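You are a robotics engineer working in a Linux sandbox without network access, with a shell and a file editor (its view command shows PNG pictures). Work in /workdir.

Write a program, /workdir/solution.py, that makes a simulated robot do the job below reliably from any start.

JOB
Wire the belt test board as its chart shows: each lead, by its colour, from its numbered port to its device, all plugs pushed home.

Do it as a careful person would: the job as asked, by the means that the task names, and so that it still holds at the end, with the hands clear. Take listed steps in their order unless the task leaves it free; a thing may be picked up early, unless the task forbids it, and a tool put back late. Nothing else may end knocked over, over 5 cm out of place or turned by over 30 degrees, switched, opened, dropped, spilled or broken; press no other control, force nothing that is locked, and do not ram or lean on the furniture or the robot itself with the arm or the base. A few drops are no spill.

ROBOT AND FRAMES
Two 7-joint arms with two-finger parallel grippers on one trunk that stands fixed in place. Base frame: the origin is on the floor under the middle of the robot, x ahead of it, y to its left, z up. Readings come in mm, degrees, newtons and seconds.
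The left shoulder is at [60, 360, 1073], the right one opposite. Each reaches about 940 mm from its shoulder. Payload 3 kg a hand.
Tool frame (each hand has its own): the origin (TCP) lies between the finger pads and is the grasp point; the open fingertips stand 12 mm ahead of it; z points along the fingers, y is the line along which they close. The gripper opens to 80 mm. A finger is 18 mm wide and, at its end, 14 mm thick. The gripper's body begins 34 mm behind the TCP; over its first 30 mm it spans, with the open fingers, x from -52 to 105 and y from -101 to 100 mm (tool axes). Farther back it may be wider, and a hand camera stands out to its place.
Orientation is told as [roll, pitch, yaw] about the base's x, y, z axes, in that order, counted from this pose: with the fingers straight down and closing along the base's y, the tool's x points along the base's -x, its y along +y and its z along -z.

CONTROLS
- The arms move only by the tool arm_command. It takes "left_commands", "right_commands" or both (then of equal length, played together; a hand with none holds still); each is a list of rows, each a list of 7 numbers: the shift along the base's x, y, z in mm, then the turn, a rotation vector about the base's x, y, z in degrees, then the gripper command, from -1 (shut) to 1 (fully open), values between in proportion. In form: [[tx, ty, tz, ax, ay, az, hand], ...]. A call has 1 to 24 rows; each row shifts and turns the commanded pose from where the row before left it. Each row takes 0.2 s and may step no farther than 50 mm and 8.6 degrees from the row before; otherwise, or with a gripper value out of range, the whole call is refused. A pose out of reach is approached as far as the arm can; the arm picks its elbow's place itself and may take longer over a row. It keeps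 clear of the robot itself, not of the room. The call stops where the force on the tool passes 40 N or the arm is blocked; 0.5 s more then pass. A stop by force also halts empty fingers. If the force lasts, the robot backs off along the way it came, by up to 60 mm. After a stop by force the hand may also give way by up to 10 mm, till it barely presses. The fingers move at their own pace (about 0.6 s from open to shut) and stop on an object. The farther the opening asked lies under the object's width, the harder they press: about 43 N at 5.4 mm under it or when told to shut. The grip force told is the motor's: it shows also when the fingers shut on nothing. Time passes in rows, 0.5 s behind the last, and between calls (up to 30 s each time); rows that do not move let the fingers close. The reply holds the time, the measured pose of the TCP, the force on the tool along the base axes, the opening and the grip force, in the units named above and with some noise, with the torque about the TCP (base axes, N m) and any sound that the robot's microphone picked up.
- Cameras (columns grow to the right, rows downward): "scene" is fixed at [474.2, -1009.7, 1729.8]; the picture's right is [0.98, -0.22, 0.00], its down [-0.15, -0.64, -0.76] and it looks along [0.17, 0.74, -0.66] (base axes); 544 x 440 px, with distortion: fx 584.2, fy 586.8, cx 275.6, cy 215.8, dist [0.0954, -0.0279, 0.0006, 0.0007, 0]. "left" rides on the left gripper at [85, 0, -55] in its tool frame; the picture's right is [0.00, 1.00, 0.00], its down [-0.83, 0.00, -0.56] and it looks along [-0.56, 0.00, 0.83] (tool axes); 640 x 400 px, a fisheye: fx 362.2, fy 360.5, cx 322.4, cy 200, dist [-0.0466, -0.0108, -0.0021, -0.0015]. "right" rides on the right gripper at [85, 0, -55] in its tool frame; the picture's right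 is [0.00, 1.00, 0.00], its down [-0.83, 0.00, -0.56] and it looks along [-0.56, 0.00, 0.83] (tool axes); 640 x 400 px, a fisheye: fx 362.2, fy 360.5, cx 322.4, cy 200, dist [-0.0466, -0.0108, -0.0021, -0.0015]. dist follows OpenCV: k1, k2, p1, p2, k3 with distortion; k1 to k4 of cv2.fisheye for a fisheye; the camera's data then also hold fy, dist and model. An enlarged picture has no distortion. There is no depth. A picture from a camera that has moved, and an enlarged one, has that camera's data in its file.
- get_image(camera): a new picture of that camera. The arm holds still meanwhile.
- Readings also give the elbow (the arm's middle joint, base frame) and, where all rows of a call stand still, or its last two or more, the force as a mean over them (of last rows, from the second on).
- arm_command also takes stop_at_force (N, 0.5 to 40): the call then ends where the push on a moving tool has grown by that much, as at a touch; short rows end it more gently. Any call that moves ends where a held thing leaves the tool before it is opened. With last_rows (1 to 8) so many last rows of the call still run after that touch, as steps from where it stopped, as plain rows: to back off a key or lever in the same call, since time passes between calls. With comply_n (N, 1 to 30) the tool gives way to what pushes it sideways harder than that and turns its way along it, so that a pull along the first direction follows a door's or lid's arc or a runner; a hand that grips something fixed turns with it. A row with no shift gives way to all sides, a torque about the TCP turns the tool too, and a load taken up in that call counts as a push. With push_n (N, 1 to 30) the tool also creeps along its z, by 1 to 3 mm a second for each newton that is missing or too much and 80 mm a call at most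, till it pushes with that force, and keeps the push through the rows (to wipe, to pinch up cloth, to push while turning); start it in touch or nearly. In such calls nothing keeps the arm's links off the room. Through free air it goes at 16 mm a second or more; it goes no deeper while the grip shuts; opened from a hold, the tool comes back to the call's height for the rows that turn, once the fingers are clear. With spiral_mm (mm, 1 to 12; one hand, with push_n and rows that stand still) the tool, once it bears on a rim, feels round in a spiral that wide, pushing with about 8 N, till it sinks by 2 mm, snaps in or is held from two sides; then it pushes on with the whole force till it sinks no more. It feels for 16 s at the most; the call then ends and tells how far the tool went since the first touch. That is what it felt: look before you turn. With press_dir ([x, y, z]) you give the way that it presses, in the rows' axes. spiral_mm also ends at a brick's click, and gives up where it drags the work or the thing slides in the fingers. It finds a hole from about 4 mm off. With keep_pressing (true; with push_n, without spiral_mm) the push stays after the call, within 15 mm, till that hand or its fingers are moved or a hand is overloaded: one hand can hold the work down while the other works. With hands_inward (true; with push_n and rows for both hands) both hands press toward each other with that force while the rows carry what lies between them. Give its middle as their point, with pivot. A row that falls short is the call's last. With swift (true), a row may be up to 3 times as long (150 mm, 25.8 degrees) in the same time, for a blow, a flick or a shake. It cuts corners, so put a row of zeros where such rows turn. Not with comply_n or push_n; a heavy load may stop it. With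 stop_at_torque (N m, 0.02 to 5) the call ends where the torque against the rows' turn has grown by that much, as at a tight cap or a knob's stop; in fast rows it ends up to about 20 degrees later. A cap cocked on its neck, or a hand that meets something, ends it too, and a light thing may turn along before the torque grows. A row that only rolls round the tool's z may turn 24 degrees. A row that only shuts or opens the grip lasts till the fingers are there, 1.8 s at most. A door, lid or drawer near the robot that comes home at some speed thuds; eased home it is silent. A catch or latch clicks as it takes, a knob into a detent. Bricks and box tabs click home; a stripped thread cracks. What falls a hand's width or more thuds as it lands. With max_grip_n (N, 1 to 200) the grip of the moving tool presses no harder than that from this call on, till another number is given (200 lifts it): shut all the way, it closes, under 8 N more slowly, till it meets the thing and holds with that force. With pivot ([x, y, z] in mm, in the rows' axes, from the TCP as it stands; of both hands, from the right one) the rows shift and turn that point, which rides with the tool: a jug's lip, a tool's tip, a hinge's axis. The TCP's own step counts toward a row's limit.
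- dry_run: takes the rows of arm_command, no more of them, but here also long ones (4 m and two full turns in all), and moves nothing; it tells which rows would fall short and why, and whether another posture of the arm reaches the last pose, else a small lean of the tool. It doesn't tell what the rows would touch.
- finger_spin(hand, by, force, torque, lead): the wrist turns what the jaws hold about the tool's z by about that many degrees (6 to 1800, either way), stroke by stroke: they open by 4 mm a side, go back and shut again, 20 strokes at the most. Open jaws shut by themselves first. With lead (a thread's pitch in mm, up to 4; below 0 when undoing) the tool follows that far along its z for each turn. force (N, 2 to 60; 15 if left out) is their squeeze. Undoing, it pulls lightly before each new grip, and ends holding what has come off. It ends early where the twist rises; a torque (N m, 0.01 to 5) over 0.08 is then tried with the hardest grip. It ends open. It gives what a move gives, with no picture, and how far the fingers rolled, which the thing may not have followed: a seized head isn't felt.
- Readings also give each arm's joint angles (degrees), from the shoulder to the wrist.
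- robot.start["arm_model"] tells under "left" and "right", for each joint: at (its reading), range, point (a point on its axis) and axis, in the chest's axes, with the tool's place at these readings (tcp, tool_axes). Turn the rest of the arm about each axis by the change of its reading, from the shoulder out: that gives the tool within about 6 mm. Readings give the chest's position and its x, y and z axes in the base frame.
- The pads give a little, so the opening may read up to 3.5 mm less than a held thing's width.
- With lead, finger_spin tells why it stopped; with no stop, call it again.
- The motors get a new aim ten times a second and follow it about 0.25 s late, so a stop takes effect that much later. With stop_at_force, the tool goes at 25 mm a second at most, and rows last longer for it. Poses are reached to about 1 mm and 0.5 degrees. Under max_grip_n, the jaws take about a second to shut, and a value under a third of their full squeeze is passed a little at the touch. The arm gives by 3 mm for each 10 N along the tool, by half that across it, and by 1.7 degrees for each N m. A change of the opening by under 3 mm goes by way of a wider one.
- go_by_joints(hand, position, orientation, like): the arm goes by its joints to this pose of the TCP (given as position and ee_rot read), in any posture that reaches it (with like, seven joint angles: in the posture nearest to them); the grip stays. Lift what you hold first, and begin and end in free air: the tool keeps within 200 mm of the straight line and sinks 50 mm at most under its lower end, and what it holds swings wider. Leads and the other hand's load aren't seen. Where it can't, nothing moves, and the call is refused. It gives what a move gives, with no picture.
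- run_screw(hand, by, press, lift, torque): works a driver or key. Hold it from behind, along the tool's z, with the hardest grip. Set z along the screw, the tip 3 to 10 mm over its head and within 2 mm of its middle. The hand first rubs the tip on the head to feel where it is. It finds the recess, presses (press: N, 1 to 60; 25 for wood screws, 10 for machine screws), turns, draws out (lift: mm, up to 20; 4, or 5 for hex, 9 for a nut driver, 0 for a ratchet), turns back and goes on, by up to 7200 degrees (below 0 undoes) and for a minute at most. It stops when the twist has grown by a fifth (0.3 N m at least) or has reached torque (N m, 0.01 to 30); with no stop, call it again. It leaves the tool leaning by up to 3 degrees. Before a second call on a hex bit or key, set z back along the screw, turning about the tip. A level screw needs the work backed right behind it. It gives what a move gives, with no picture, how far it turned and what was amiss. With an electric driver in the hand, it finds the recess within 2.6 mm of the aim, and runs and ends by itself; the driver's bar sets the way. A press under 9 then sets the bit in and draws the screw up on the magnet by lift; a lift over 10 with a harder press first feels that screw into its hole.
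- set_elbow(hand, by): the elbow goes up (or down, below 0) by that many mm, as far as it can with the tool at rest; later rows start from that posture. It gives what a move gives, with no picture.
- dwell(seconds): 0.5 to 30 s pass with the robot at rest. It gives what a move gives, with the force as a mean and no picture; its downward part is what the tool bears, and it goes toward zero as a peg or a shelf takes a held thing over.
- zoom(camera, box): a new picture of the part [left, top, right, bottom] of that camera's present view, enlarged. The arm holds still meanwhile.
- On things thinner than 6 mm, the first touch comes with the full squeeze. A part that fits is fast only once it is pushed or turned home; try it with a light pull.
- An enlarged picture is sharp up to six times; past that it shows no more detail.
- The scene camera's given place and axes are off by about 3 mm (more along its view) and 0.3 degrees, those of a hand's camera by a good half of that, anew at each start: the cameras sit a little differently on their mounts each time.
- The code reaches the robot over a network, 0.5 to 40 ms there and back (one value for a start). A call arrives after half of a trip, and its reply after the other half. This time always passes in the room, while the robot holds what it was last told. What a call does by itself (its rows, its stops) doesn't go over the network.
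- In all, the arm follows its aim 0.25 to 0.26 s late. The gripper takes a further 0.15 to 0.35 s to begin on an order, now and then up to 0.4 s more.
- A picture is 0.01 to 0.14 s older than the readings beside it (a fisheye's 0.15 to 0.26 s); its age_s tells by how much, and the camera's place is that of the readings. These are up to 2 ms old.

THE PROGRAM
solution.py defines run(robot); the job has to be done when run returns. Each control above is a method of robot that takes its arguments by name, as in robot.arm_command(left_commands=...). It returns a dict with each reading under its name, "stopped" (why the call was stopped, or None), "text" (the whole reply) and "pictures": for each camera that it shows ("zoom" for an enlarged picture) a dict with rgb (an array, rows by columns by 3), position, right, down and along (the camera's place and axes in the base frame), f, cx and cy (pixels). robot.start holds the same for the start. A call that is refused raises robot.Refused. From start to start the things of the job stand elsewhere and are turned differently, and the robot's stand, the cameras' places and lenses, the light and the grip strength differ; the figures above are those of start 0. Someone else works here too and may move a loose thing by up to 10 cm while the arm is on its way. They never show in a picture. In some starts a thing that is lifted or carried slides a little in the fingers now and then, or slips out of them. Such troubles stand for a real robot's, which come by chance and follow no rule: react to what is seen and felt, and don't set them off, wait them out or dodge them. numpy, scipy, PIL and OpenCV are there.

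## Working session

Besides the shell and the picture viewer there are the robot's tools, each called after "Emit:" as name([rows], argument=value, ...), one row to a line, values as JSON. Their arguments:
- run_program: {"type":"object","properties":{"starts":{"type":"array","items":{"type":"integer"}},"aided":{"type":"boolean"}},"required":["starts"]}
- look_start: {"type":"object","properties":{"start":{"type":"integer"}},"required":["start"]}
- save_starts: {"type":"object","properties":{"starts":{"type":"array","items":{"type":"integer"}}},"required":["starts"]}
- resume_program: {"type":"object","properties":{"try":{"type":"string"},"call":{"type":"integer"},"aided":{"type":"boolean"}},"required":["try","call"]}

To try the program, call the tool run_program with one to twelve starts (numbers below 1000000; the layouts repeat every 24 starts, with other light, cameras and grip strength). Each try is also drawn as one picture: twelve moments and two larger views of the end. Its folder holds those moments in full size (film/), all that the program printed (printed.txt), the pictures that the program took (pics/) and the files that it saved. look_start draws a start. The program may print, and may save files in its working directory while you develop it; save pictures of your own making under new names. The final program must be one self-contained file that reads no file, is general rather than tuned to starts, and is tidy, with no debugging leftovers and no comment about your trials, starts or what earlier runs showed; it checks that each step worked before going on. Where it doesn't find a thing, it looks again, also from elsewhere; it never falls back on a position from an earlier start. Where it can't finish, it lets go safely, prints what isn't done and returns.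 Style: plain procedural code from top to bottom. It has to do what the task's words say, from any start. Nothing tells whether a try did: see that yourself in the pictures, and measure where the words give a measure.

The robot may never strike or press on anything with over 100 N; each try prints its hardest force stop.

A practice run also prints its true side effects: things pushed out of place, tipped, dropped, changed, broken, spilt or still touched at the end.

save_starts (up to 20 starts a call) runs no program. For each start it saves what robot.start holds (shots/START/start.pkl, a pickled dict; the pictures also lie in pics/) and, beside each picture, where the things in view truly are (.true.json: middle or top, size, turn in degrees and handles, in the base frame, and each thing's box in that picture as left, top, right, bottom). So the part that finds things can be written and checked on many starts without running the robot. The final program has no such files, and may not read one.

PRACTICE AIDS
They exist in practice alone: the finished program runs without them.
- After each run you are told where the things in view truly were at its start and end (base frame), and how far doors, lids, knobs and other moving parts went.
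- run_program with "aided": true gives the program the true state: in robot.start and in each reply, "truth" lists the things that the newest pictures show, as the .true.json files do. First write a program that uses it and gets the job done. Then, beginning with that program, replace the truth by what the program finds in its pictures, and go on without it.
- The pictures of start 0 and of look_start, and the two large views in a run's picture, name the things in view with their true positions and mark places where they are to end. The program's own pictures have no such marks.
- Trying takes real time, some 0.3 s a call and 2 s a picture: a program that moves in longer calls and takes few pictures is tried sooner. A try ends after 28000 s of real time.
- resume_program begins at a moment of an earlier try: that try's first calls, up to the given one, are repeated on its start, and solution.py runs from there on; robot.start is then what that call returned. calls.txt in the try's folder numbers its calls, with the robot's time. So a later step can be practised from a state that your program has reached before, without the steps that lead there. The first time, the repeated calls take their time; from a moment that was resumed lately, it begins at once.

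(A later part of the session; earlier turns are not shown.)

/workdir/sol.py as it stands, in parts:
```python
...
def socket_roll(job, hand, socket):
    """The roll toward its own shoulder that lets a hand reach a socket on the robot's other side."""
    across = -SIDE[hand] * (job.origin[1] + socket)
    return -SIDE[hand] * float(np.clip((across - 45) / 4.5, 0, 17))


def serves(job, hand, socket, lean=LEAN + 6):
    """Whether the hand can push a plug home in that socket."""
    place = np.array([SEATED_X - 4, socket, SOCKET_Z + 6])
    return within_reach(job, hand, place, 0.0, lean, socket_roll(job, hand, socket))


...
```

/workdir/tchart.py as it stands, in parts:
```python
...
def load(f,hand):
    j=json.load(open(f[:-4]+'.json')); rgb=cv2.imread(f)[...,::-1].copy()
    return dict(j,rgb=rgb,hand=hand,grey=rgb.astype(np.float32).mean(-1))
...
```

View /workdir/v/a.png

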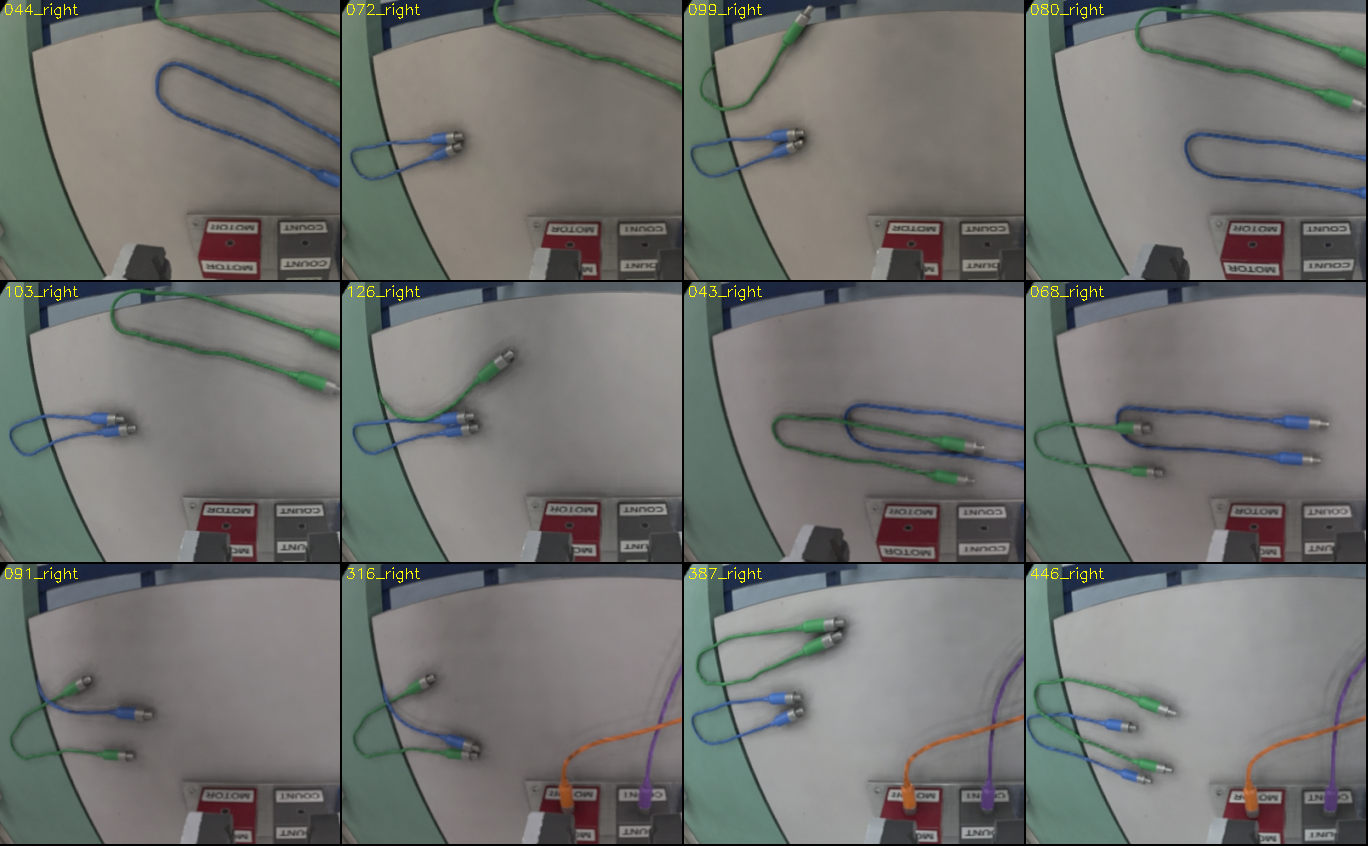

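```bash
cd /workdir; for r in 018 024; do for s in 0 2 3 4 5 7 8 10 13 18; do echo -n "$r $s: "; grep -E '^closer' runs/${r}_start$s/log.txt | grep pull | sed -E 's/.* R //; s/>pull//; s/ s-?1 / /' | tr '\n' '|'; echo; done; done; diff <(sed -n '/^def pull_aside/,/^def /p' src_v3/f_handle.py) <(sed -n '/^def pull_aside/,/^def /p' src/f_handle.py)
```

```text
018 0: blue relay c0.0 yaw -2 w14 b235 at -179,-419|green relay c0.0 yaw 61 w14 b235 at -236,-372|
018 2: green relay c0.0 yaw 29 w14 b235 at -200,-443|blue relay c0.0 yaw 2 w14 b235 at -143,-434|
018 3: blue relay c0.0 yaw -55 w14 b235 at -224,-374|green relay c0.0 yaw -24 w14 b235 at -161,-491|
018 4: blue relay c0.5 yaw 5 w19 b235 at -95,-483|
018 5: blue relay c0.0 yaw 15 w14 b235 at -90,-420|green relay c0.4 yaw 24 w14 b225 at -238,-462|
018 7: blue relay c0.4 yaw 65 w14 b245 at -149,-376|green relay c0.0 yaw 6 w14 b235 at -129,-449|
018 8: blue relay c0.0 yaw 16 w14 b235 at -37,-479|green relay c0.0 yaw -24 w14 b235 at -153,-418|
018 10: green relay c0.0 yaw 1 w14 b235 at -129,-443|blue relay c0.0 yaw 29 w14 b235 at -11,-454|
018 13: blue relay c0.0 yaw -28 w14 b235 at -95,-458|green relay c0.0 yaw 12 w14 b235 at -232,-417|
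018 18: green relay c0.0 yaw 9 w14 b235 at -104,-521|blue relay c0.5 yaw -74 w14 b225 at -135,-434|
024 0: blue - c0.0 yaw -4 w14 b235 at -181,-418|green - c0.0 yaw 61 w14 b235 at -236,-373|
024 2: green - c0.0 yaw 31 w14 b235 at -200,-443|blue - c0.0 yaw 1 w14 b235 at -143,-434|
024 3: blue - c0.0 yaw -56 w14 b235 at -224,-374|green - c0.0 yaw -22 w14 b235 at -161,-491|
024 4: blue - c0.4 yaw 13 w19 b235 at -92,-482|
024 5: blue - c0.0 yaw 15 w14 b235 at -90,-420|green - c0.4 yaw 23 w14 b225 at -238,-463|
024 7: blue - c0.4 yaw 64 w14 b245 at -150,-378|green - c0.0 yaw 10 w14 b235 at -128,-449|
024 8: blue - c0.0 yaw 15 w14 b235 at -37,-479|green - c0.0 yaw -24 w14 b235 at -154,-418|
024 10: green - c0.0 yaw 6 w14 b235 at -127,-443|blue - c0.1 yaw 27 w14 b235 at -12,-455|
024 13: blue - c0.0 yaw -29 w14 b235 at -95,-457|green - c0.0 yaw 14 w14 b235 at -230,-417|
024 18: green - c0.0 yaw 16 w14 b235 at -101,-522|blue - c2.0 yaw 86 w14 b185 at -82,-476|
14c14
< def relay(job, masks, plugs, grasp):
---
> def shift(job, masks, plugs, grasp):
```

```bash
cd /workdir; python3 lg.py runs/024_start10 | sed -E 's/;fit \[[^]]*\]//g; s/;push \[[^]]*\] \[[^]]*\] S/;P/g; s/;low [0-9.-]+ //g' | cut -c1-170; python3 - <<'E'
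import pickle,glob,sys
sys.path.insert(0,'/workdir')
for s in (10,18,3):
  print(s)
  for f in sorted(glob.glob(f'runs/024_start{s}/plan*.pkl'))[:16:1 if s==10 else 3]:
    r=pickle.load(open(f,'rb'))[0]['reading']
    print(f[-6:-4],[int(v) for v in r['left_position']],[int(v) for v in r['left_elbow']],[int(v) for v in r['left_joint angles']],'|',[int(v) for v in r['right_elbow']],[int(v) for v in r['right_joint angles']])
E
```

```text
1 t=64 n38 R green>pull - c0.0 yaw 13 s-1 w14 b235 at -125,-440 ;~- c0.0 ;gap 3.2
2 t=98 n58 R blue>pull - c0.0 yaw 32 s-1 w14 b235 at -11,-452 ;~- c0.1 ;gap 3.0
3 t=135 n80 L purple>-84 direct c0.0 yaw -101 s1 w23 b8 at -203,44 ;~direct c0.0 ;gap 14.1 ;tow 326.0 2.6 False  0.98 ;P True
4 t=194 n110 L purple>-255 relay c5.8 yaw 101 s-1 w23 b8 at -166,301 ;~relay c3.8 ;gap 14.1 ;spot (([-160., -256., 14.]), (-75.0))
5 t=237 n135 R purple>-255 direct c0.0 yaw -84 s-1 w23 b8 at -160,-247 ;~direct c0.0 ;gap 13.5  0.99 ;P True
6 t=278 n162 L orange>0 direct c0.0 yaw -86 s1 w23 b8 at -221,212 ;~direct c0.0 ;gap 13.9 ;tow 340.0 0.1 False  0.98 ;P True
7 t=332 n193 L orange>-345 relay c0.0 yaw 89 s-1 w23 b8 at -207,344 ;~relay c0.0 ;gap 13.9 ;spot (([-160., 96., 14.]), (90.0))
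8 t=370 n218 R orange>-345 direct c0.0 yaw 74 s-1 w23 b8 at -163,98 ;~direct c0.0 ;gap 14.1  0.98 ;P True
9 t=420 n246 L yellow>84 direct c0.4 yaw -113 s1 w29 b8 at -112,268 ;~direct c0.1 ;gap 13.8 ;tow 414.0 0.1 False  0.99 ;P True
10 t=473 n274 L yellow>-175 direct c0.0 yaw 85 s-1 w23 b8 at -187,441 ;~direct c0.0 ;gap 14.1  0.99 ;P True
11 t=516 n301 R green>42 direct c0.0 yaw 84 s-1 w23 b8 at -201,-443 ;~direct c0.0 ;gap 13.7 ;tow -308.0 0.5 False  0.97 ;P True
12 t=570 n331 R green>335 relay c0.0 yaw -76 s1 w23 b8 at -147,-326 ;~relay c0.0 ;gap 14.3 ;spot (([-160., 160., 14.]), (75.0))
13 t=607 n354 L green>335 direct c0.0 yaw 87 s1 w23 b8 at -163,155 ;~direct c0.0 ;gap 14.0  0.99 ;P True
14 t=650 n384 R blue>-42 direct c1.5 yaw 93 s-1 w23 b8 at -56,-495 ;~direct c0.0 ;gap 14.1 ;tow -382.0 0.0 False  0.98 ;P True
15 t=709 n415 R blue>210 relay c0.4 yaw -58 s1 w28 b8 at -153,-384 ;~relay c0.4 ;gap 13.8 ;spot (([-172., 128., 14.]), (75.0))
16 t=744 n437 L blue>210 direct c0.4 yaw 86 s-1 w28 b8 at -170,125 ;~direct c0.4 ;gap 13.8  0.98 ;P True ;Ig335:-0.62/770 ;Ib210:-0.36/770 ;Iy84:-0.15/770 ;Ig42:-0.02/770
10
01 [603, 339, 987] [175, 360, 1380] [-9, 6, 11, 122, -1, 53, 3] | [184, -337, 1376] [9, 8, 2, 120, 0, 54, 11]
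02 [603, 339, 991] [175, 361, 1379] [-8, 6, 11, 122, -1, 54, 3] | [189, -338, 1370] [6, 9, 5, 119, 0, 55, 12]
03 [601, 338, 988] [179, 363, 1379] [-8, 6, 10, 123, -1, 53, 3] | [185, -337, 1375] [5, 8, 6, 120, 0, 54, 12]
04 [602, 339, 991] [172, 379, 1377] [-36, 7, 39, 122, -5, 54, 6] | [184, -339, 1372] [5, 8, 6, 120, 0, 54, 12]
05 [606, 341, 990] [178, 373, 1377] [-21, 7, 23, 122, -3, 54, 4] | [187, -336, 1374] [5, 8, 6, 119, 0, 54, 12]
06 [603, 341, 988] [180, 373, 1379] [-23, 7, 26, 122, -3, 54, 4] | [186, -337, 1374] [4, 8, 7, 120, 0, 54, 12]
07 [603, 341, 992] [177, 413, 1374] [-59, 12, 63, 122, -13, 55, 11] | [186, -338, 1374] [4, 8, 7, 119, 0, 54, 12]
08 [604, 338, 988] [173, 343, 1377] [19, 6, -17, 122, 2, 53, 0] | [186, -339, 1374] [4, 8, 8, 119, 0, 54, 12]
09 [601, 338, 989] [174, 344, 1378] [22, 6, -20, 123, 2, 54, 0] | [184, -334, 1375] [12, 8, 0, 120, 1, 54, 11]
10 [603, 338, 989] [175, 355, 1378] [0, 6, 1, 122, 0, 53, 2] | [183, -336, 1371] [11, 8, 0, 120, 0, 54, 11]
11 [603, 338, 991] [173, 357, 1381] [-1, 6, 3, 122, 0, 53, 2] | [185, -331, 1373] [11, 8, 1, 119, 0, 55, 11]
12 [604, 338, 989] [178, 356, 1376] [-1, 6, 3, 122, 0, 53, 2] | [190, -358, 1372] [-19, 9, 32, 120, -5, 54, 16]
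13 [602, 338, 988] [177, 355, 1378] [-1, 6, 3, 122, 0, 54, 2] | [188, -350, 1374] [-15, 9, 29, 120, -4, 54, 15]
14 [602, 339, 989] [174, 354, 1380] [0, 6, 3, 123, 0, 53, 2] | [188, -355, 1374] [-19, 9, 32, 120, -5, 54, 16]
15 [602, 340, 988] [175, 356, 1381] [-1, 6, 3, 123, 0, 53, 2] | [171, -254, 1360] [-108, -18, 117, 118, 20, 57, -1]
16 [602, 339, 989] [176, 358, 1375] [-1, 6, 3, 122, 0, 54, 2] | [157, -167, 1321] [-94, -36, 98, 117, 40, 66, -15]
18
01 [605, 388, 989] [174, 376, 1379] [-19, 6, 16, 122, -2, 53, 0] | [193, -318, 1368] [16, 10, 1, 116, 1, 55, 16]
04 [604, 390, 988] [179, 373, 1375] [-17, 6, 14, 122, -2, 53, -1] | [204, -358, 1368] [-21, 13, 40, 117, -9, 55, 23]
07 [602, 390, 988] [175, 394, 1377] [-44, 8, 42, 122, -7, 54, 2] | [195, -344, 1369] [-11, 11, 29, 117, -5, 55, 20]
10 [604, 386, 988] [185, 274, 1361] [-114, -19, 108, 121, 21, 57, -17] | [188, -321, 1370] [15, 10, 2, 117, 0, 54, 16]
13 [602, 389, 989] [174, 442, 1367] [-69, 16, 69, 122, -19, 56, 10] | [198, -343, 1369] [-9, 11, 27, 117, -5, 55, 20]
16 [602, 318, 988] [173, 263, 1366] [-107, -18, 108, 122, 21, 56, -10] | [186, -346, 1375] [-1, 8, 12, 120, -1, 54, 11]
3
01 [602, 291, 989] [177, 353, 1376] [-6, 6, 13, 122, -1, 54, 8] | [181, -345, 1374] [8, 7, -1, 121, 0, 54, 6]
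04 [606, 288, 992] [182, 352, 1377] [-5, 7, 12, 121, -1, 54, 8] | [186, -349, 1375] [0, 7, 6, 121, 0, 54, 7]
07 [602, 290, 990] [180, 355, 1376] [-13, 7, 21, 121, -2, 54, 9] | [180, -339, 1378] [12, 7, -6, 121, 1, 53, 6]
10 [606, 289, 991] [180, 335, 1375] [20, 7, -13, 120, 2, 55, 5] | [180, -349, 1379] [0, 6, 7, 122, 0, 54, 8]
13 [600, 288, 986] [176, 333, 1379] [20, 6, -13, 122, 2, 53, 6] | [181, -354, 1375] [-11, 7, 19, 121, -2, 53, 9]
16 [603, 289, 989] [181, 349, 1376] [4, 6, 3, 122, 0, 54, 7] | [191, -416, 1367] [-55, 15, 65, 121, -17, 56, 19]
```

```bash
cd /workdir; grep -c forearm runs/024_start*/log.txt | tr '\n' ' '; echo; grep -E '^(push|lowered|again)' runs/024_start10/log.txt | cut -c1-200 | awk '!/^lowered -?[0-9.]+ \[ *-?0\.. +-?0\.. +[0-9]\..\]/'; python3 lg.py runs/024_start8 | sed -E 's/;fit \[[^]]*\]//g; s/;push \[[^]]*\] \[[^]]*\] S/;P/g; s/;low [0-9.-]+ //g' | cut -c1-170 | tail -12; python3 - <<'E'
import pickle,glob,sys
sys.path.insert(0,'/workdir')
for s in (7,8):
  print(s)
  for f in sorted(glob.glob(f'runs/024_start{s}/plan*.pkl'))[6:16]:
    r=pickle.load(open(f,'rb'))[0]['reading']
    print(f[-6:-4],[int(v) for v in r['left_position']],[int(v) for v in r['left_elbow']],[int(v) for v in r['left_joint angles']],'|',[int(v) for v in r['right_elbow']],[int(v) for v in r['right_joint angles']])
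E
```

```text
runs/024_start0/log.txt:0 runs/024_start10/log.txt:0 runs/024_start13/log.txt:0 runs/024_start18/log.txt:0 runs/024_start2/log.txt:0 runs/024_start3/log.txt:0 runs/024_start4/log.txt:0 runs/024_start5/log.txt:0 runs/024_start7/log.txt:6 runs/024_start8/log.txt:0 
lowered 0.4 [ 0.3  0.6 -0.9]
push [10.5  0.5  0. ] [-2.2  0.  -0.3] stopped in row 3 (left hand): it sank and bears again, or is held from two sides; the commanded pose is now the measured one True
lowered 0.4 [-0.5  0.2 -0.2]
push [11.5  0.1 -0.4] [-0.7 -1.3  0. ] stopped in row 3 (right hand): it sank and bears again, or is held from two sides; the commanded pose is now the measured one True
push [10.2  0.1  0.4] [-1.6  1.3  1.2] stopped in row 3 (left hand): it sank and bears again, or is held from two sides; the commanded pose is now the measured one True
lowered 0.5 [ 0.6 -0.3 -0.4]
push [10.8  0.7 -0. ] [-1.2  0.3 -0.5] stopped in row 3 (right hand): it sank and bears again, or is held from two sides; the commanded pose is now the measured one True
push [10.9  0.  -0.1] [-3.4 -0.3  0. ] stopped in row 3 (left hand): it sank and bears again, or is held from two sides; the commanded pose is now the measured one True
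push [9.  0.6 0.3] [ 1.6 -1.8  0.2] stopped in row 3 (left hand): it sank and bears again, or is held from two sides; the commanded pose is now the measured one True
lowered 0.4 [-0.4  0.4 -0.5]
push [13.3  1.1 -0.9] [-1.6 -1.4  0.7] stopped in row 3 (right hand): it sank and bears again, or is held from two sides; the commanded pose is now the measured one True
lowered 0.5 [-0.4 -0.2 -0.2]
lowered 0.5 [-0.4  1.1  0. ]
push [12.6  0.5 -0.7] [-0.6  1.5 -1.4] stopped in row 3 (left hand): it sank and bears again, or is held from two sides; the commanded pose is now the measured one True
push [11.8  0.6 -0.1] [-0.7  0.1 -0.8] stopped in row 3 (right hand): it sank and bears again, or is held from two sides; the commanded pose is now the measured one True
lowered 0.5 [-0.2 -0.1 -0.6]
push [11.5  0.7  0.1] [-1.2  0.5  0.5] stopped in row 3 (left hand): it sank and bears again, or is held from two sides; the commanded pose is now the measured one True
7 t=317 n179 L orange>-345 relay c0.0 yaw 79 s-1 w23 b8 at -167,340 ;~relay c0.0 ;gap 13.9 ;spot (([-160., -128., 14.]), (-75.0))
8 t=358 n203 R orange>-345 direct c0.7 yaw -75 s1 w34 b8 at -162,-129 ;~direct c0.7 ;gap 13.8  0.99 ;P True
9 t=403 n233 L yellow>shift - c4.0 yaw -101 s1 w48 b92 at -116,309 ;~- c4.0 ;gap 3.5 ;shift [-164. 230. 14.] [-158. 326. 14.] 0.8
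10 t=434 n250 L yellow>84 direct c0.0 yaw -109 s1 w23 b8 at -182,243 ;~direct c0.0 ;gap 14.1 ;tow 414.0 0.1 False  0.99 ;P True
11 t=487 n279 L yellow>-175 relay c0.0 yaw 82 s-1 w23 b8 at -166,432 ;~relay c0.0 ;gap 14.1 ;spot (([-160., 176., 14.]), (90.0))
12 t=523 n301 R yellow>-175 direct c0.0 yaw 81 s-1 w23 b8 at -160,171 ;~direct c0.0 ;gap 13.7  0.99 ;P True
13 t=563 n326 R green>42 direct c0.0 yaw 82 s-1 w23 b8 at -197,-441 ;~direct c0.0 ;gap 13.6 ;tow -348.0 0.8 False  0.99 ;P True
14 t=621 n356 R green>335 relay c0.0 yaw -84 s1 w23 b8 at -189,-318 ;~relay c0.0 ;gap 14.0 ;spot (([-160., 224., 14.]), (75.0))
15 t=661 n379 L green>335 direct c0.0 yaw 87 s-1 w23 b8 at -161,217 ;~direct c0.0 ;gap 13.5  0.99 ;P True
16 t=710 n404 R blue>-42 direct c0.2 yaw 88 s-1 w23 b8 at -41,-508 ;~direct c0.0 ;gap 13.9 ;tow -382.0 2.0 False  0.99 ;P True
17 t=766 n435 R blue>210 relay c0.0 yaw -77 s1 w23 b8 at -165,-369 ;~relay c0.0 ;gap 13.9 ;spot (([-172., 144., 14.]), (75.0))
18 t=805 n460 L blue>210 direct c0.4 yaw 79 s1 w28 b8 at -169,136 ;~direct c0.4 ;gap 14.1  0.97 ;P True ;Ig335:-0.58/770 ;Ib210:0.08/770 ;Iy84:-0.55/770 ;Ig42:-0.57/770 ;
7
07 [605, 240, 990] [191, 363, 1371] [-22, 10, 36, 119, -6, 55, 17] | [174, -346, 1379] [16, 6, -14, 122, 1, 54, 0]
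08 [604, 238, 991] [191, 370, 1370] [-28, 11, 42, 119, -8, 55, 18] | [177, -346, 1376] [15, 6, -14, 122, 2, 54, 0]
09 [606, 239, 990] [192, 373, 1370] [-30, 11, 44, 119, -9, 55, 18] | [179, -357, 1378] [1, 6, 0, 122, 0, 54, 2]
10 [606, 239, 991] [171, 255, 1362] [-108, -18, 117, 118, 19, 57, -1] | [174, -356, 1377] [1, 6, 0, 122, 0, 54, 2]
11 [604, 239, 989] [166, 253, 1362] [-107, -18, 116, 119, 19, 57, -1] | [179, -354, 1379] [0, 6, 1, 122, 0, 54, 2]
12 [605, 238, 990] [172, 266, 1364] [-110, -16, 120, 118, 17, 57, 0] | [175, -357, 1378] [1, 6, 0, 122, 0, 54, 1]
13 [605, 240, 991] [173, 265, 1367] [-110, -15, 120, 119, 17, 56, 0] | [180, -367, 1377] [-17, 6, 19, 122, -2, 54, 4]
14 [606, 239, 990] [174, 276, 1366] [-115, -14, 125, 119, 14, 56, 2] | [177, -374, 1376] [-24, 7, 26, 122, -4, 54, 5]
15 [604, 239, 988] [167, 239, 1355] [-103, -21, 111, 119, 23, 58, -4] | [178, -374, 1377] [-26, 7, 29, 122, -4, 54, 5]
16 [606, 239, 990] [206, 417, 1358] [-50, 19, 65, 118, -20, 57, 26] | [178, -370, 1376] [-19, 6, 21, 122, -2, 54, 4]
8
07 [602, 290, 990] [181, 367, 1378] [-21, 7, 29, 122, -4, 54, 10] | [176, -342, 1374] [15, 7, -8, 121, 1, 54, 6]
08 [605, 286, 988] [185, 368, 1377] [-24, 8, 32, 121, -4, 54, 11] | [180, -339, 1377] [15, 7, -8, 121, 1, 54, 5]
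09 [604, 289, 989] [181, 373, 1377] [-26, 8, 34, 121, -5, 54, 11] | [179, -348, 1375] [1, 6, 5, 121, 0, 54, 7]
10 [605, 287, 988] [181, 361, 1374] [-17, 8, 25, 121, -3, 54, 9] | [180, -352, 1378] [1, 7, 5, 121, 0, 54, 7]
11 [603, 289, 990] [182, 404, 1371] [-51, 13, 60, 121, -13, 55, 16] | [180, -349, 1376] [1, 6, 6, 121, 0, 54, 7]
12 [605, 288, 988] [177, 331, 1375] [20, 7, -13, 121, 2, 54, 5] | [181, -348, 1377] [1, 7, 6, 121, 0, 54, 7]
13 [604, 289, 989] [177, 335, 1377] [23, 7, -16, 121, 2, 54, 5] | [177, -343, 1378] [10, 7, -3, 121, 0, 54, 6]
14 [602, 289, 991] [176, 334, 1377] [22, 6, -15, 122, 2, 54, 5] | [180, -358, 1375] [-15, 7, 22, 121, -3, 54, 9]
15 [603, 289, 990] [174, 337, 1376] [21, 7, -14, 121, 2, 54, 5] | [180, -353, 1375] [-7, 7, 14, 121, -1, 54, 8]
16 [604, 291, 992] [177, 346, 1377] [4, 6, 2, 121, 0, 54, 7] | [181, -358, 1376] [-10, 7, 18, 121, -2, 54, 8]
```

```bash
cd /workdir; python3 lg.py runs/024_start7 | sed -E 's/;fit \[[^]]*\]//g; s/;push \[[^]]*\] \[[^]]*\] S/;P/g; s/;low [0-9.-]+ //g; s/; the commanded pose is now th[a-z ]*//g' | cut -c1-400 | sed -n '7,17p'; grep -n -i -E 'force|over' runs/024_start10/calls.txt | head -5; head -3 runs/024_start10/calls.txt | cut -c1-200; python3 - <<'E'
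import pickle
s=pickle.load(open('/workdir/shots/0/start.pkl','rb'))
for h in ('left','right'):
    m=s['arm_model'][h]
    print({k:(v if k not in('joints',) else [(j['at'],j['range']) for j in v]) for k,v in m.items()} if isinstance(m,dict) else m)
E
```

```text
6 t=270 n151 L yellow>84 direct c0.0 yaw -87 s1 w23 b8 at -173,180 ;~direct c0.0 ;gap 13.8 ;tow 414.0 0.1 False  0.98 ;P True
7 t=323 n180 L yellow>-175 relay c0.0 yaw 79 s-1 w23 b8 at -156,441 ;~relay c0.0 ;gap 14.1 ;spot (([-172., -176., 14.]), (-75.0))
8 t=363 n204 R yellow>-175 direct c0.0 yaw -88 s1 w23 b8 at -173,-165 ;~direct c0.0 ;gap 13.8  0.98 ;P True
9 t=405 n230 L orange>0 direct c1.9 yaw -95 s1 w57 b8 at -115,131 ;~direct c2.2 ;gap 14.1 ;tow 340.0 0.0 False  0.99 ;P True ;seated orange 0 1.0 true (9, [771.0, -50.0, 792.0], 90)
10 t=461 n260 L orange>-345 relay c0.0 yaw 42 s-1 w23 b8 at -142,304 ;~relay c0.0 ;gap 13.8 ;spot (([-160., 144., 14.]), (75.0))
11 t=498 n285 R orange>-345 direct c0.0 yaw 41 s-1 w23 b8 at -141,174 ;STOP n286 in row 6 (left hand): the arm was blocked (forearm on something outside)[524.5, 327.4, 995.1] [0.7, 1.0, -0.8 ;~direct c0.0 ;gap 13.9  0.99 ;P True ;STOP n309 in row 3 (left hand): the arm was blocked (forearm on something outside)[519.6, 331.1, 994.1] [0.4, 1.1, -1.0 ;seated orange -345 1.0 true (11, [771.0, -395.0, 
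12 t=545 n315 R green>42 direct c0.0 yaw 82 s-1 w23 b8 at -209,-459 ;STOP n316 in row 6 (left hand): the arm was blocked (forearm on something outside)[515.3, 336.5, 992.7] [1.0, 1.0, -0.6 ;~direct c0.0 ;gap 13.6 ;tow -328.0 0.7 False  0.99 ;P True ;STOP n340 in row 3 (left hand): the arm was blocked (forearm on something outside)[510.9, 339.5, 992.4] [0.2, 1.1, -0.7
13 t=602 n346 R green>335 relay c0.3 yaw -80 s1 w29 b8 at -153,-315 ;STOP n347 in row 6 (left hand): the arm was blocked (forearm on something outside)[516.7, 334.4, 994.4] [0.6, 1.0, -0.7 ;~relay c0.0 ;gap 13.8 ;spot (([-160., 272., 14.]), (75.0)) ;STOP n363 in row 3 (left hand): the arm was blocked (forearm on something outside)[511.4, 339.1, 994.7] [0.2, 0.8, -1.1
14 t=643 n369 L green>335 direct c0.0 yaw 89 s-1 w23 b8 at -157,259 ;~direct c0.0 ;gap 13.6  0.99 ;P True
15 t=682 n395 R blue>-42 direct c4.4 yaw 55 s-1 w70 b12 at -65,-524 ;~direct c4.1 ;gap 3.3
16 t=709 n412 R blue>shift - c2.0 yaw 47 s-1 w14 b92 at -111,-555 ;~- c2.0 ;gap 3.2 ;shift [ -96. -454. 14.] [-148. -531. 14.] 0.8
1 2.0 s arm_command
2 4.3 s arm_command
3 4.3 s get_image
{'at': [12.38, -11.17, 5.66, 135.22, 1.33, 55.97, 17.09], 'range': [[-164.0, 164.0], [-99.0, 99.0], [-164.0, 164.0], [6.0, 174.0], [-164.0, 164.0], [-33.0, 179.0], [-209.0, 119.0]], 'point': [[60.0, 360.0, 0.0], [60.0, 360.0, 0.0], [0.2, 373.1, 310.0], [77.2, 347.9, 325.9], [424.6, 238.5, 178.9], [424.6, 238.5, 178.9], [508.5, 212.5, 71.8]], 'axis': [[0.0, 0.0, -1.0], [0.2144, 0.9768, 0.0], [0.1891, -0.0415, -0.9811], [0.3078, 0.9513, 0.0191], [-0.7911, 0.2447, 0.5606], [0.2955, 0.9554, -0.0001], [0.0011, -0.0002, 1.0]], 'slides': [False, False, False, False, False, False, False], 'tcp': [508.4, 212.5, -28.2], 'tool_axes': [[-1.0, 0.0016, 0.0011], [0.0016, 1.0, 0.0002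], [-0.0011, 0.0002, -1.0]]}
{'at': [8.52, -22.1, 7.27, 143.65, 3.21, 58.34, 13.58], 'range': [[-164.0, 164.0], [-99.0, 99.0], [-164.0, 164.0], [6.0, 174.0], [-164.0, 164.0], [-33.0, 179.0], [-209.0, 119.0]], 'point': [[60.0, -360.0, 0.0], [60.0, -360.0, 0.0], [-57.6, -377.6, 292.8], [15.8, -356.1, 323.6], [374.5, -264.7, 192.1], [374.5, -264.7, 192.1], [460.0, -244.0, 85.1]], 'axis': [[0.0, 0.0, 1.0], [-0.1482, 0.989, 0.0], [-0.3721, -0.0558, 0.9265], [-0.263, 0.9636, -0.0476], [0.8273, 0.1998, -0.525], [-0.2348, 0.9721, 0.0], [-0.0001, 0.0, -1.0]], 'slides': [False, False, False, False, False, False, False], 'tcp': [460.0, -244.0, -14.9], 'tool_axes': [[-1.0, 0.0, 0.0001], [0.0, 1.0, 0.0], [-0.0001, 0.0, -1.0]]}
```

```bash
cd /workdir; grep -E '^carry False|^short' runs/024_start10/log.txt | cut -c1-250 | head; cat t9.py; python3 - <<'E'
import pickle,sys,numpy as np
sys.path.insert(0,'/workdir')
import sol as S
for s in (18,10):
    st,m=pickle.load(open(f'runs/024_start{s}/plan12.pkl','rb'))
    job=S.Record(**st)
    print(job.origin.round(1),round(job.board_yaw,2))
    for hand,sock in (('right',42.),('right',84.),('right',0.),('left',-175.),('left',-255.)):
        out=[]
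        for lean in (10,13,16,20,24):
            for L in np.arange(600,760.):
                S.ARM_LENGTH=L
                if S.serves(job,hand,sock,lean): break
            out.append(L)
        print(hand,sock,round(S.socket_roll(job,hand,sock),1),out)
E
cat shots/*/*scene*.true.json 2>/dev/null | head -c 300
```

```text
import sys,pickle,numpy as np,cv2,time
sys.path.insert(0,'/workdir'); import sol as S, dbg
from types import SimpleNamespace as R
S.DEBUG=lambda *a,**k: None
ims=[]
for f in sys.argv[1:]:
    st,m=pickle.load(open('runs/'+f+'.pkl','rb')); job=S.new_job(R(start=None)); vars(job).update(st)
    masks={c:v.astype('f')/255 for c,v in m.items()}; t=time.time()
    plugs=[p for c in S.COLOURS for p in S.loose_plugs(job,masks,c)]
    c,g=S.next_step(job,masks,plugs); spot=None; x=''
    if g:
        if g.errand.kind=='pull': p,y=S.pull_target(masks,plugs,g); x=('pull',p.round(),round(y))
        elif g.errand.kind=='shift': t_=S.shift_target(job,masks,plugs,g); spot=(t_.spot,g.plug.yaw+t_.yaw-g.yaw); x=(t_.place.round(),round(t_.cost,1))
        elif not job.plugged[c]: tp=S.tow_plan(job,masks,plugs,c,g.plug.side,g.hand,g.errand.socket); spot=(tp.spot,60*np.sign(tp.spot[1]-g.errand.socket)); x=('tow',round(tp.cost,1))
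        elif not g.direct: spot=S.relay_spot(job,masks,plugs,g,np.array([-50,job.plugged[c][0],0.]))
    im,tx=dbg.draw(job,masks,plugs,g,spot); print(f[4:],round(job.origin[1]),c[0] if c else c,tx,*x,'%.1fs'%(time.time()-t))
    ims.append(cv2.resize(im[:,80:],None,fx=.55,fy=.55,interpolation=cv2.INTER_AREA))
while len(ims)%3: ims.append(ims[0]*0)
cv2.imwrite('v/a.png',np.vstack([np.hstack(ims[i:i+3]) for i in range(0,len(ims),3)]))
[784.  100.4 738.8] 0.08
right 42.0 17.0 [np.float64(727.0), np.float64(721.0), np.float64(715.0), np.float64(709.0), np.float64(703.0)]
right 84.0 17.0 [np.float64(751.0), np.float64(745.0), np.float64(740.0), np.float64(733.0), np.float64(727.0)]
right 0.0 12.3 [np.float64(711.0), np.float64(705.0), np.float64(698.0), np.float64(691.0), np.float64(684.0)]
left -175.0 -6.6 [np.float64(706.0), np.float64(699.0), np.float64(693.0), np.float64(684.0), np.float64(677.0)]
left -255.0 -17.0 [np.float64(734.0), np.float64(728.0), np.float64(723.0), np.float64(716.0), np.float64(710.0)]
[783.8  49.8 739.3] 0.09
right 42.0 10.4 [np.float64(709.0), np.float64(702.0), np.float64(696.0), np.float64(688.0), np.float64(681.0)]
right 84.0 17.0 [np.float64(722.0), np.float64(716.0), np.float64(710.0), np.float64(703.0), np.float64(698.0)]
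right 0.0 1.1 [np.float64(702.0), np.float64(694.0), np.float64(687.0), np.float64(678.0), np.float64(670.0)]
left -175.0 -17.0 [np.float64(718.0), np.float64(712.0), np.float64(706.0), np.float64(699.0), np.float64(693.0)]
left -255.0 -17.0 [np.float64(759.0), np.float64(758.0), np.float64(752.0), np.float64(746.0), np.float64(740.0)]
```

```bash
cd /workdir; ls shots | sort -n | tr '\n' ' '; python3 - <<'E'
import pickle,glob,numpy as np,cv2
for s in range(24):
    st=pickle.load(open(f'shots/{s}/start.pkl','rb')); p=st['pictures']['scene']
    hsv=cv2.cvtColor(p['rgb'],cv2.COLOR_RGB2HSV).astype(int)
    m=(((hsv[...,0]<5)|(hsv[...,0]>172))&(hsv[...,1]>130)&(hsv[...,2]>40)).astype(np.uint8)
    n,l,stt,c=cv2.connectedComponentsWithStats(cv2.dilate(m,np.ones((7,7))))
    out=[]
    for k in 1+np.argsort(-stt[1:,4])[:2]:
        u,v=c[k]; d=np.array(p['along'])+(u-p['cx'])/p['f']*np.array(p['right'])+(v-p['cy'])/p['f']*np.array(p['down'])
        q=np.array(p['position'])+d*(790-p['position'][2])/d[2]; out.append((int(q[0]),int(q[1])+360,int(stt[k,4])))
    print(s,out[:1],end='; ')
E
```

```text
0 1 2 3 4 5 6 7 8 9 10 11 12 13 14 15 16 17 18 19 20 21 22 23 0 [(802, 17, 1787)]; 1 [(812, 11, 1264)]; 2 [(827, -45, 337)]; 3 [(821, -6, 420)]; 4 [(803, 2, 3961)]; 5 [(813, 64, 1342)]; 6 [(783, -67, 3993)]; 7 [(815, -43, 1139)]; 8 [(808, 0, 1868)]; 9 [(812, 13, 1192)]; 10 [(791, 55, 1063)]; 11 [(812, -39, 1300)]; 12 [(804, 12, 2164)]; 13 [(826, 8, 506)]; 14 [(800, -18, 2605)]; 15 [(801, 5, 1749)]; 16 [(808, -37, 1072)]; 17 [(816, 10, 727)]; 18 [(803, 106, 2207)]; 19 [(819, 10, 815)]; 20 [(807, 10, 980)]; 21 [(803, 8, 2009)]; 22 [(797, 19, 897)]; 23 [(815, -37, 1480)]; 
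```

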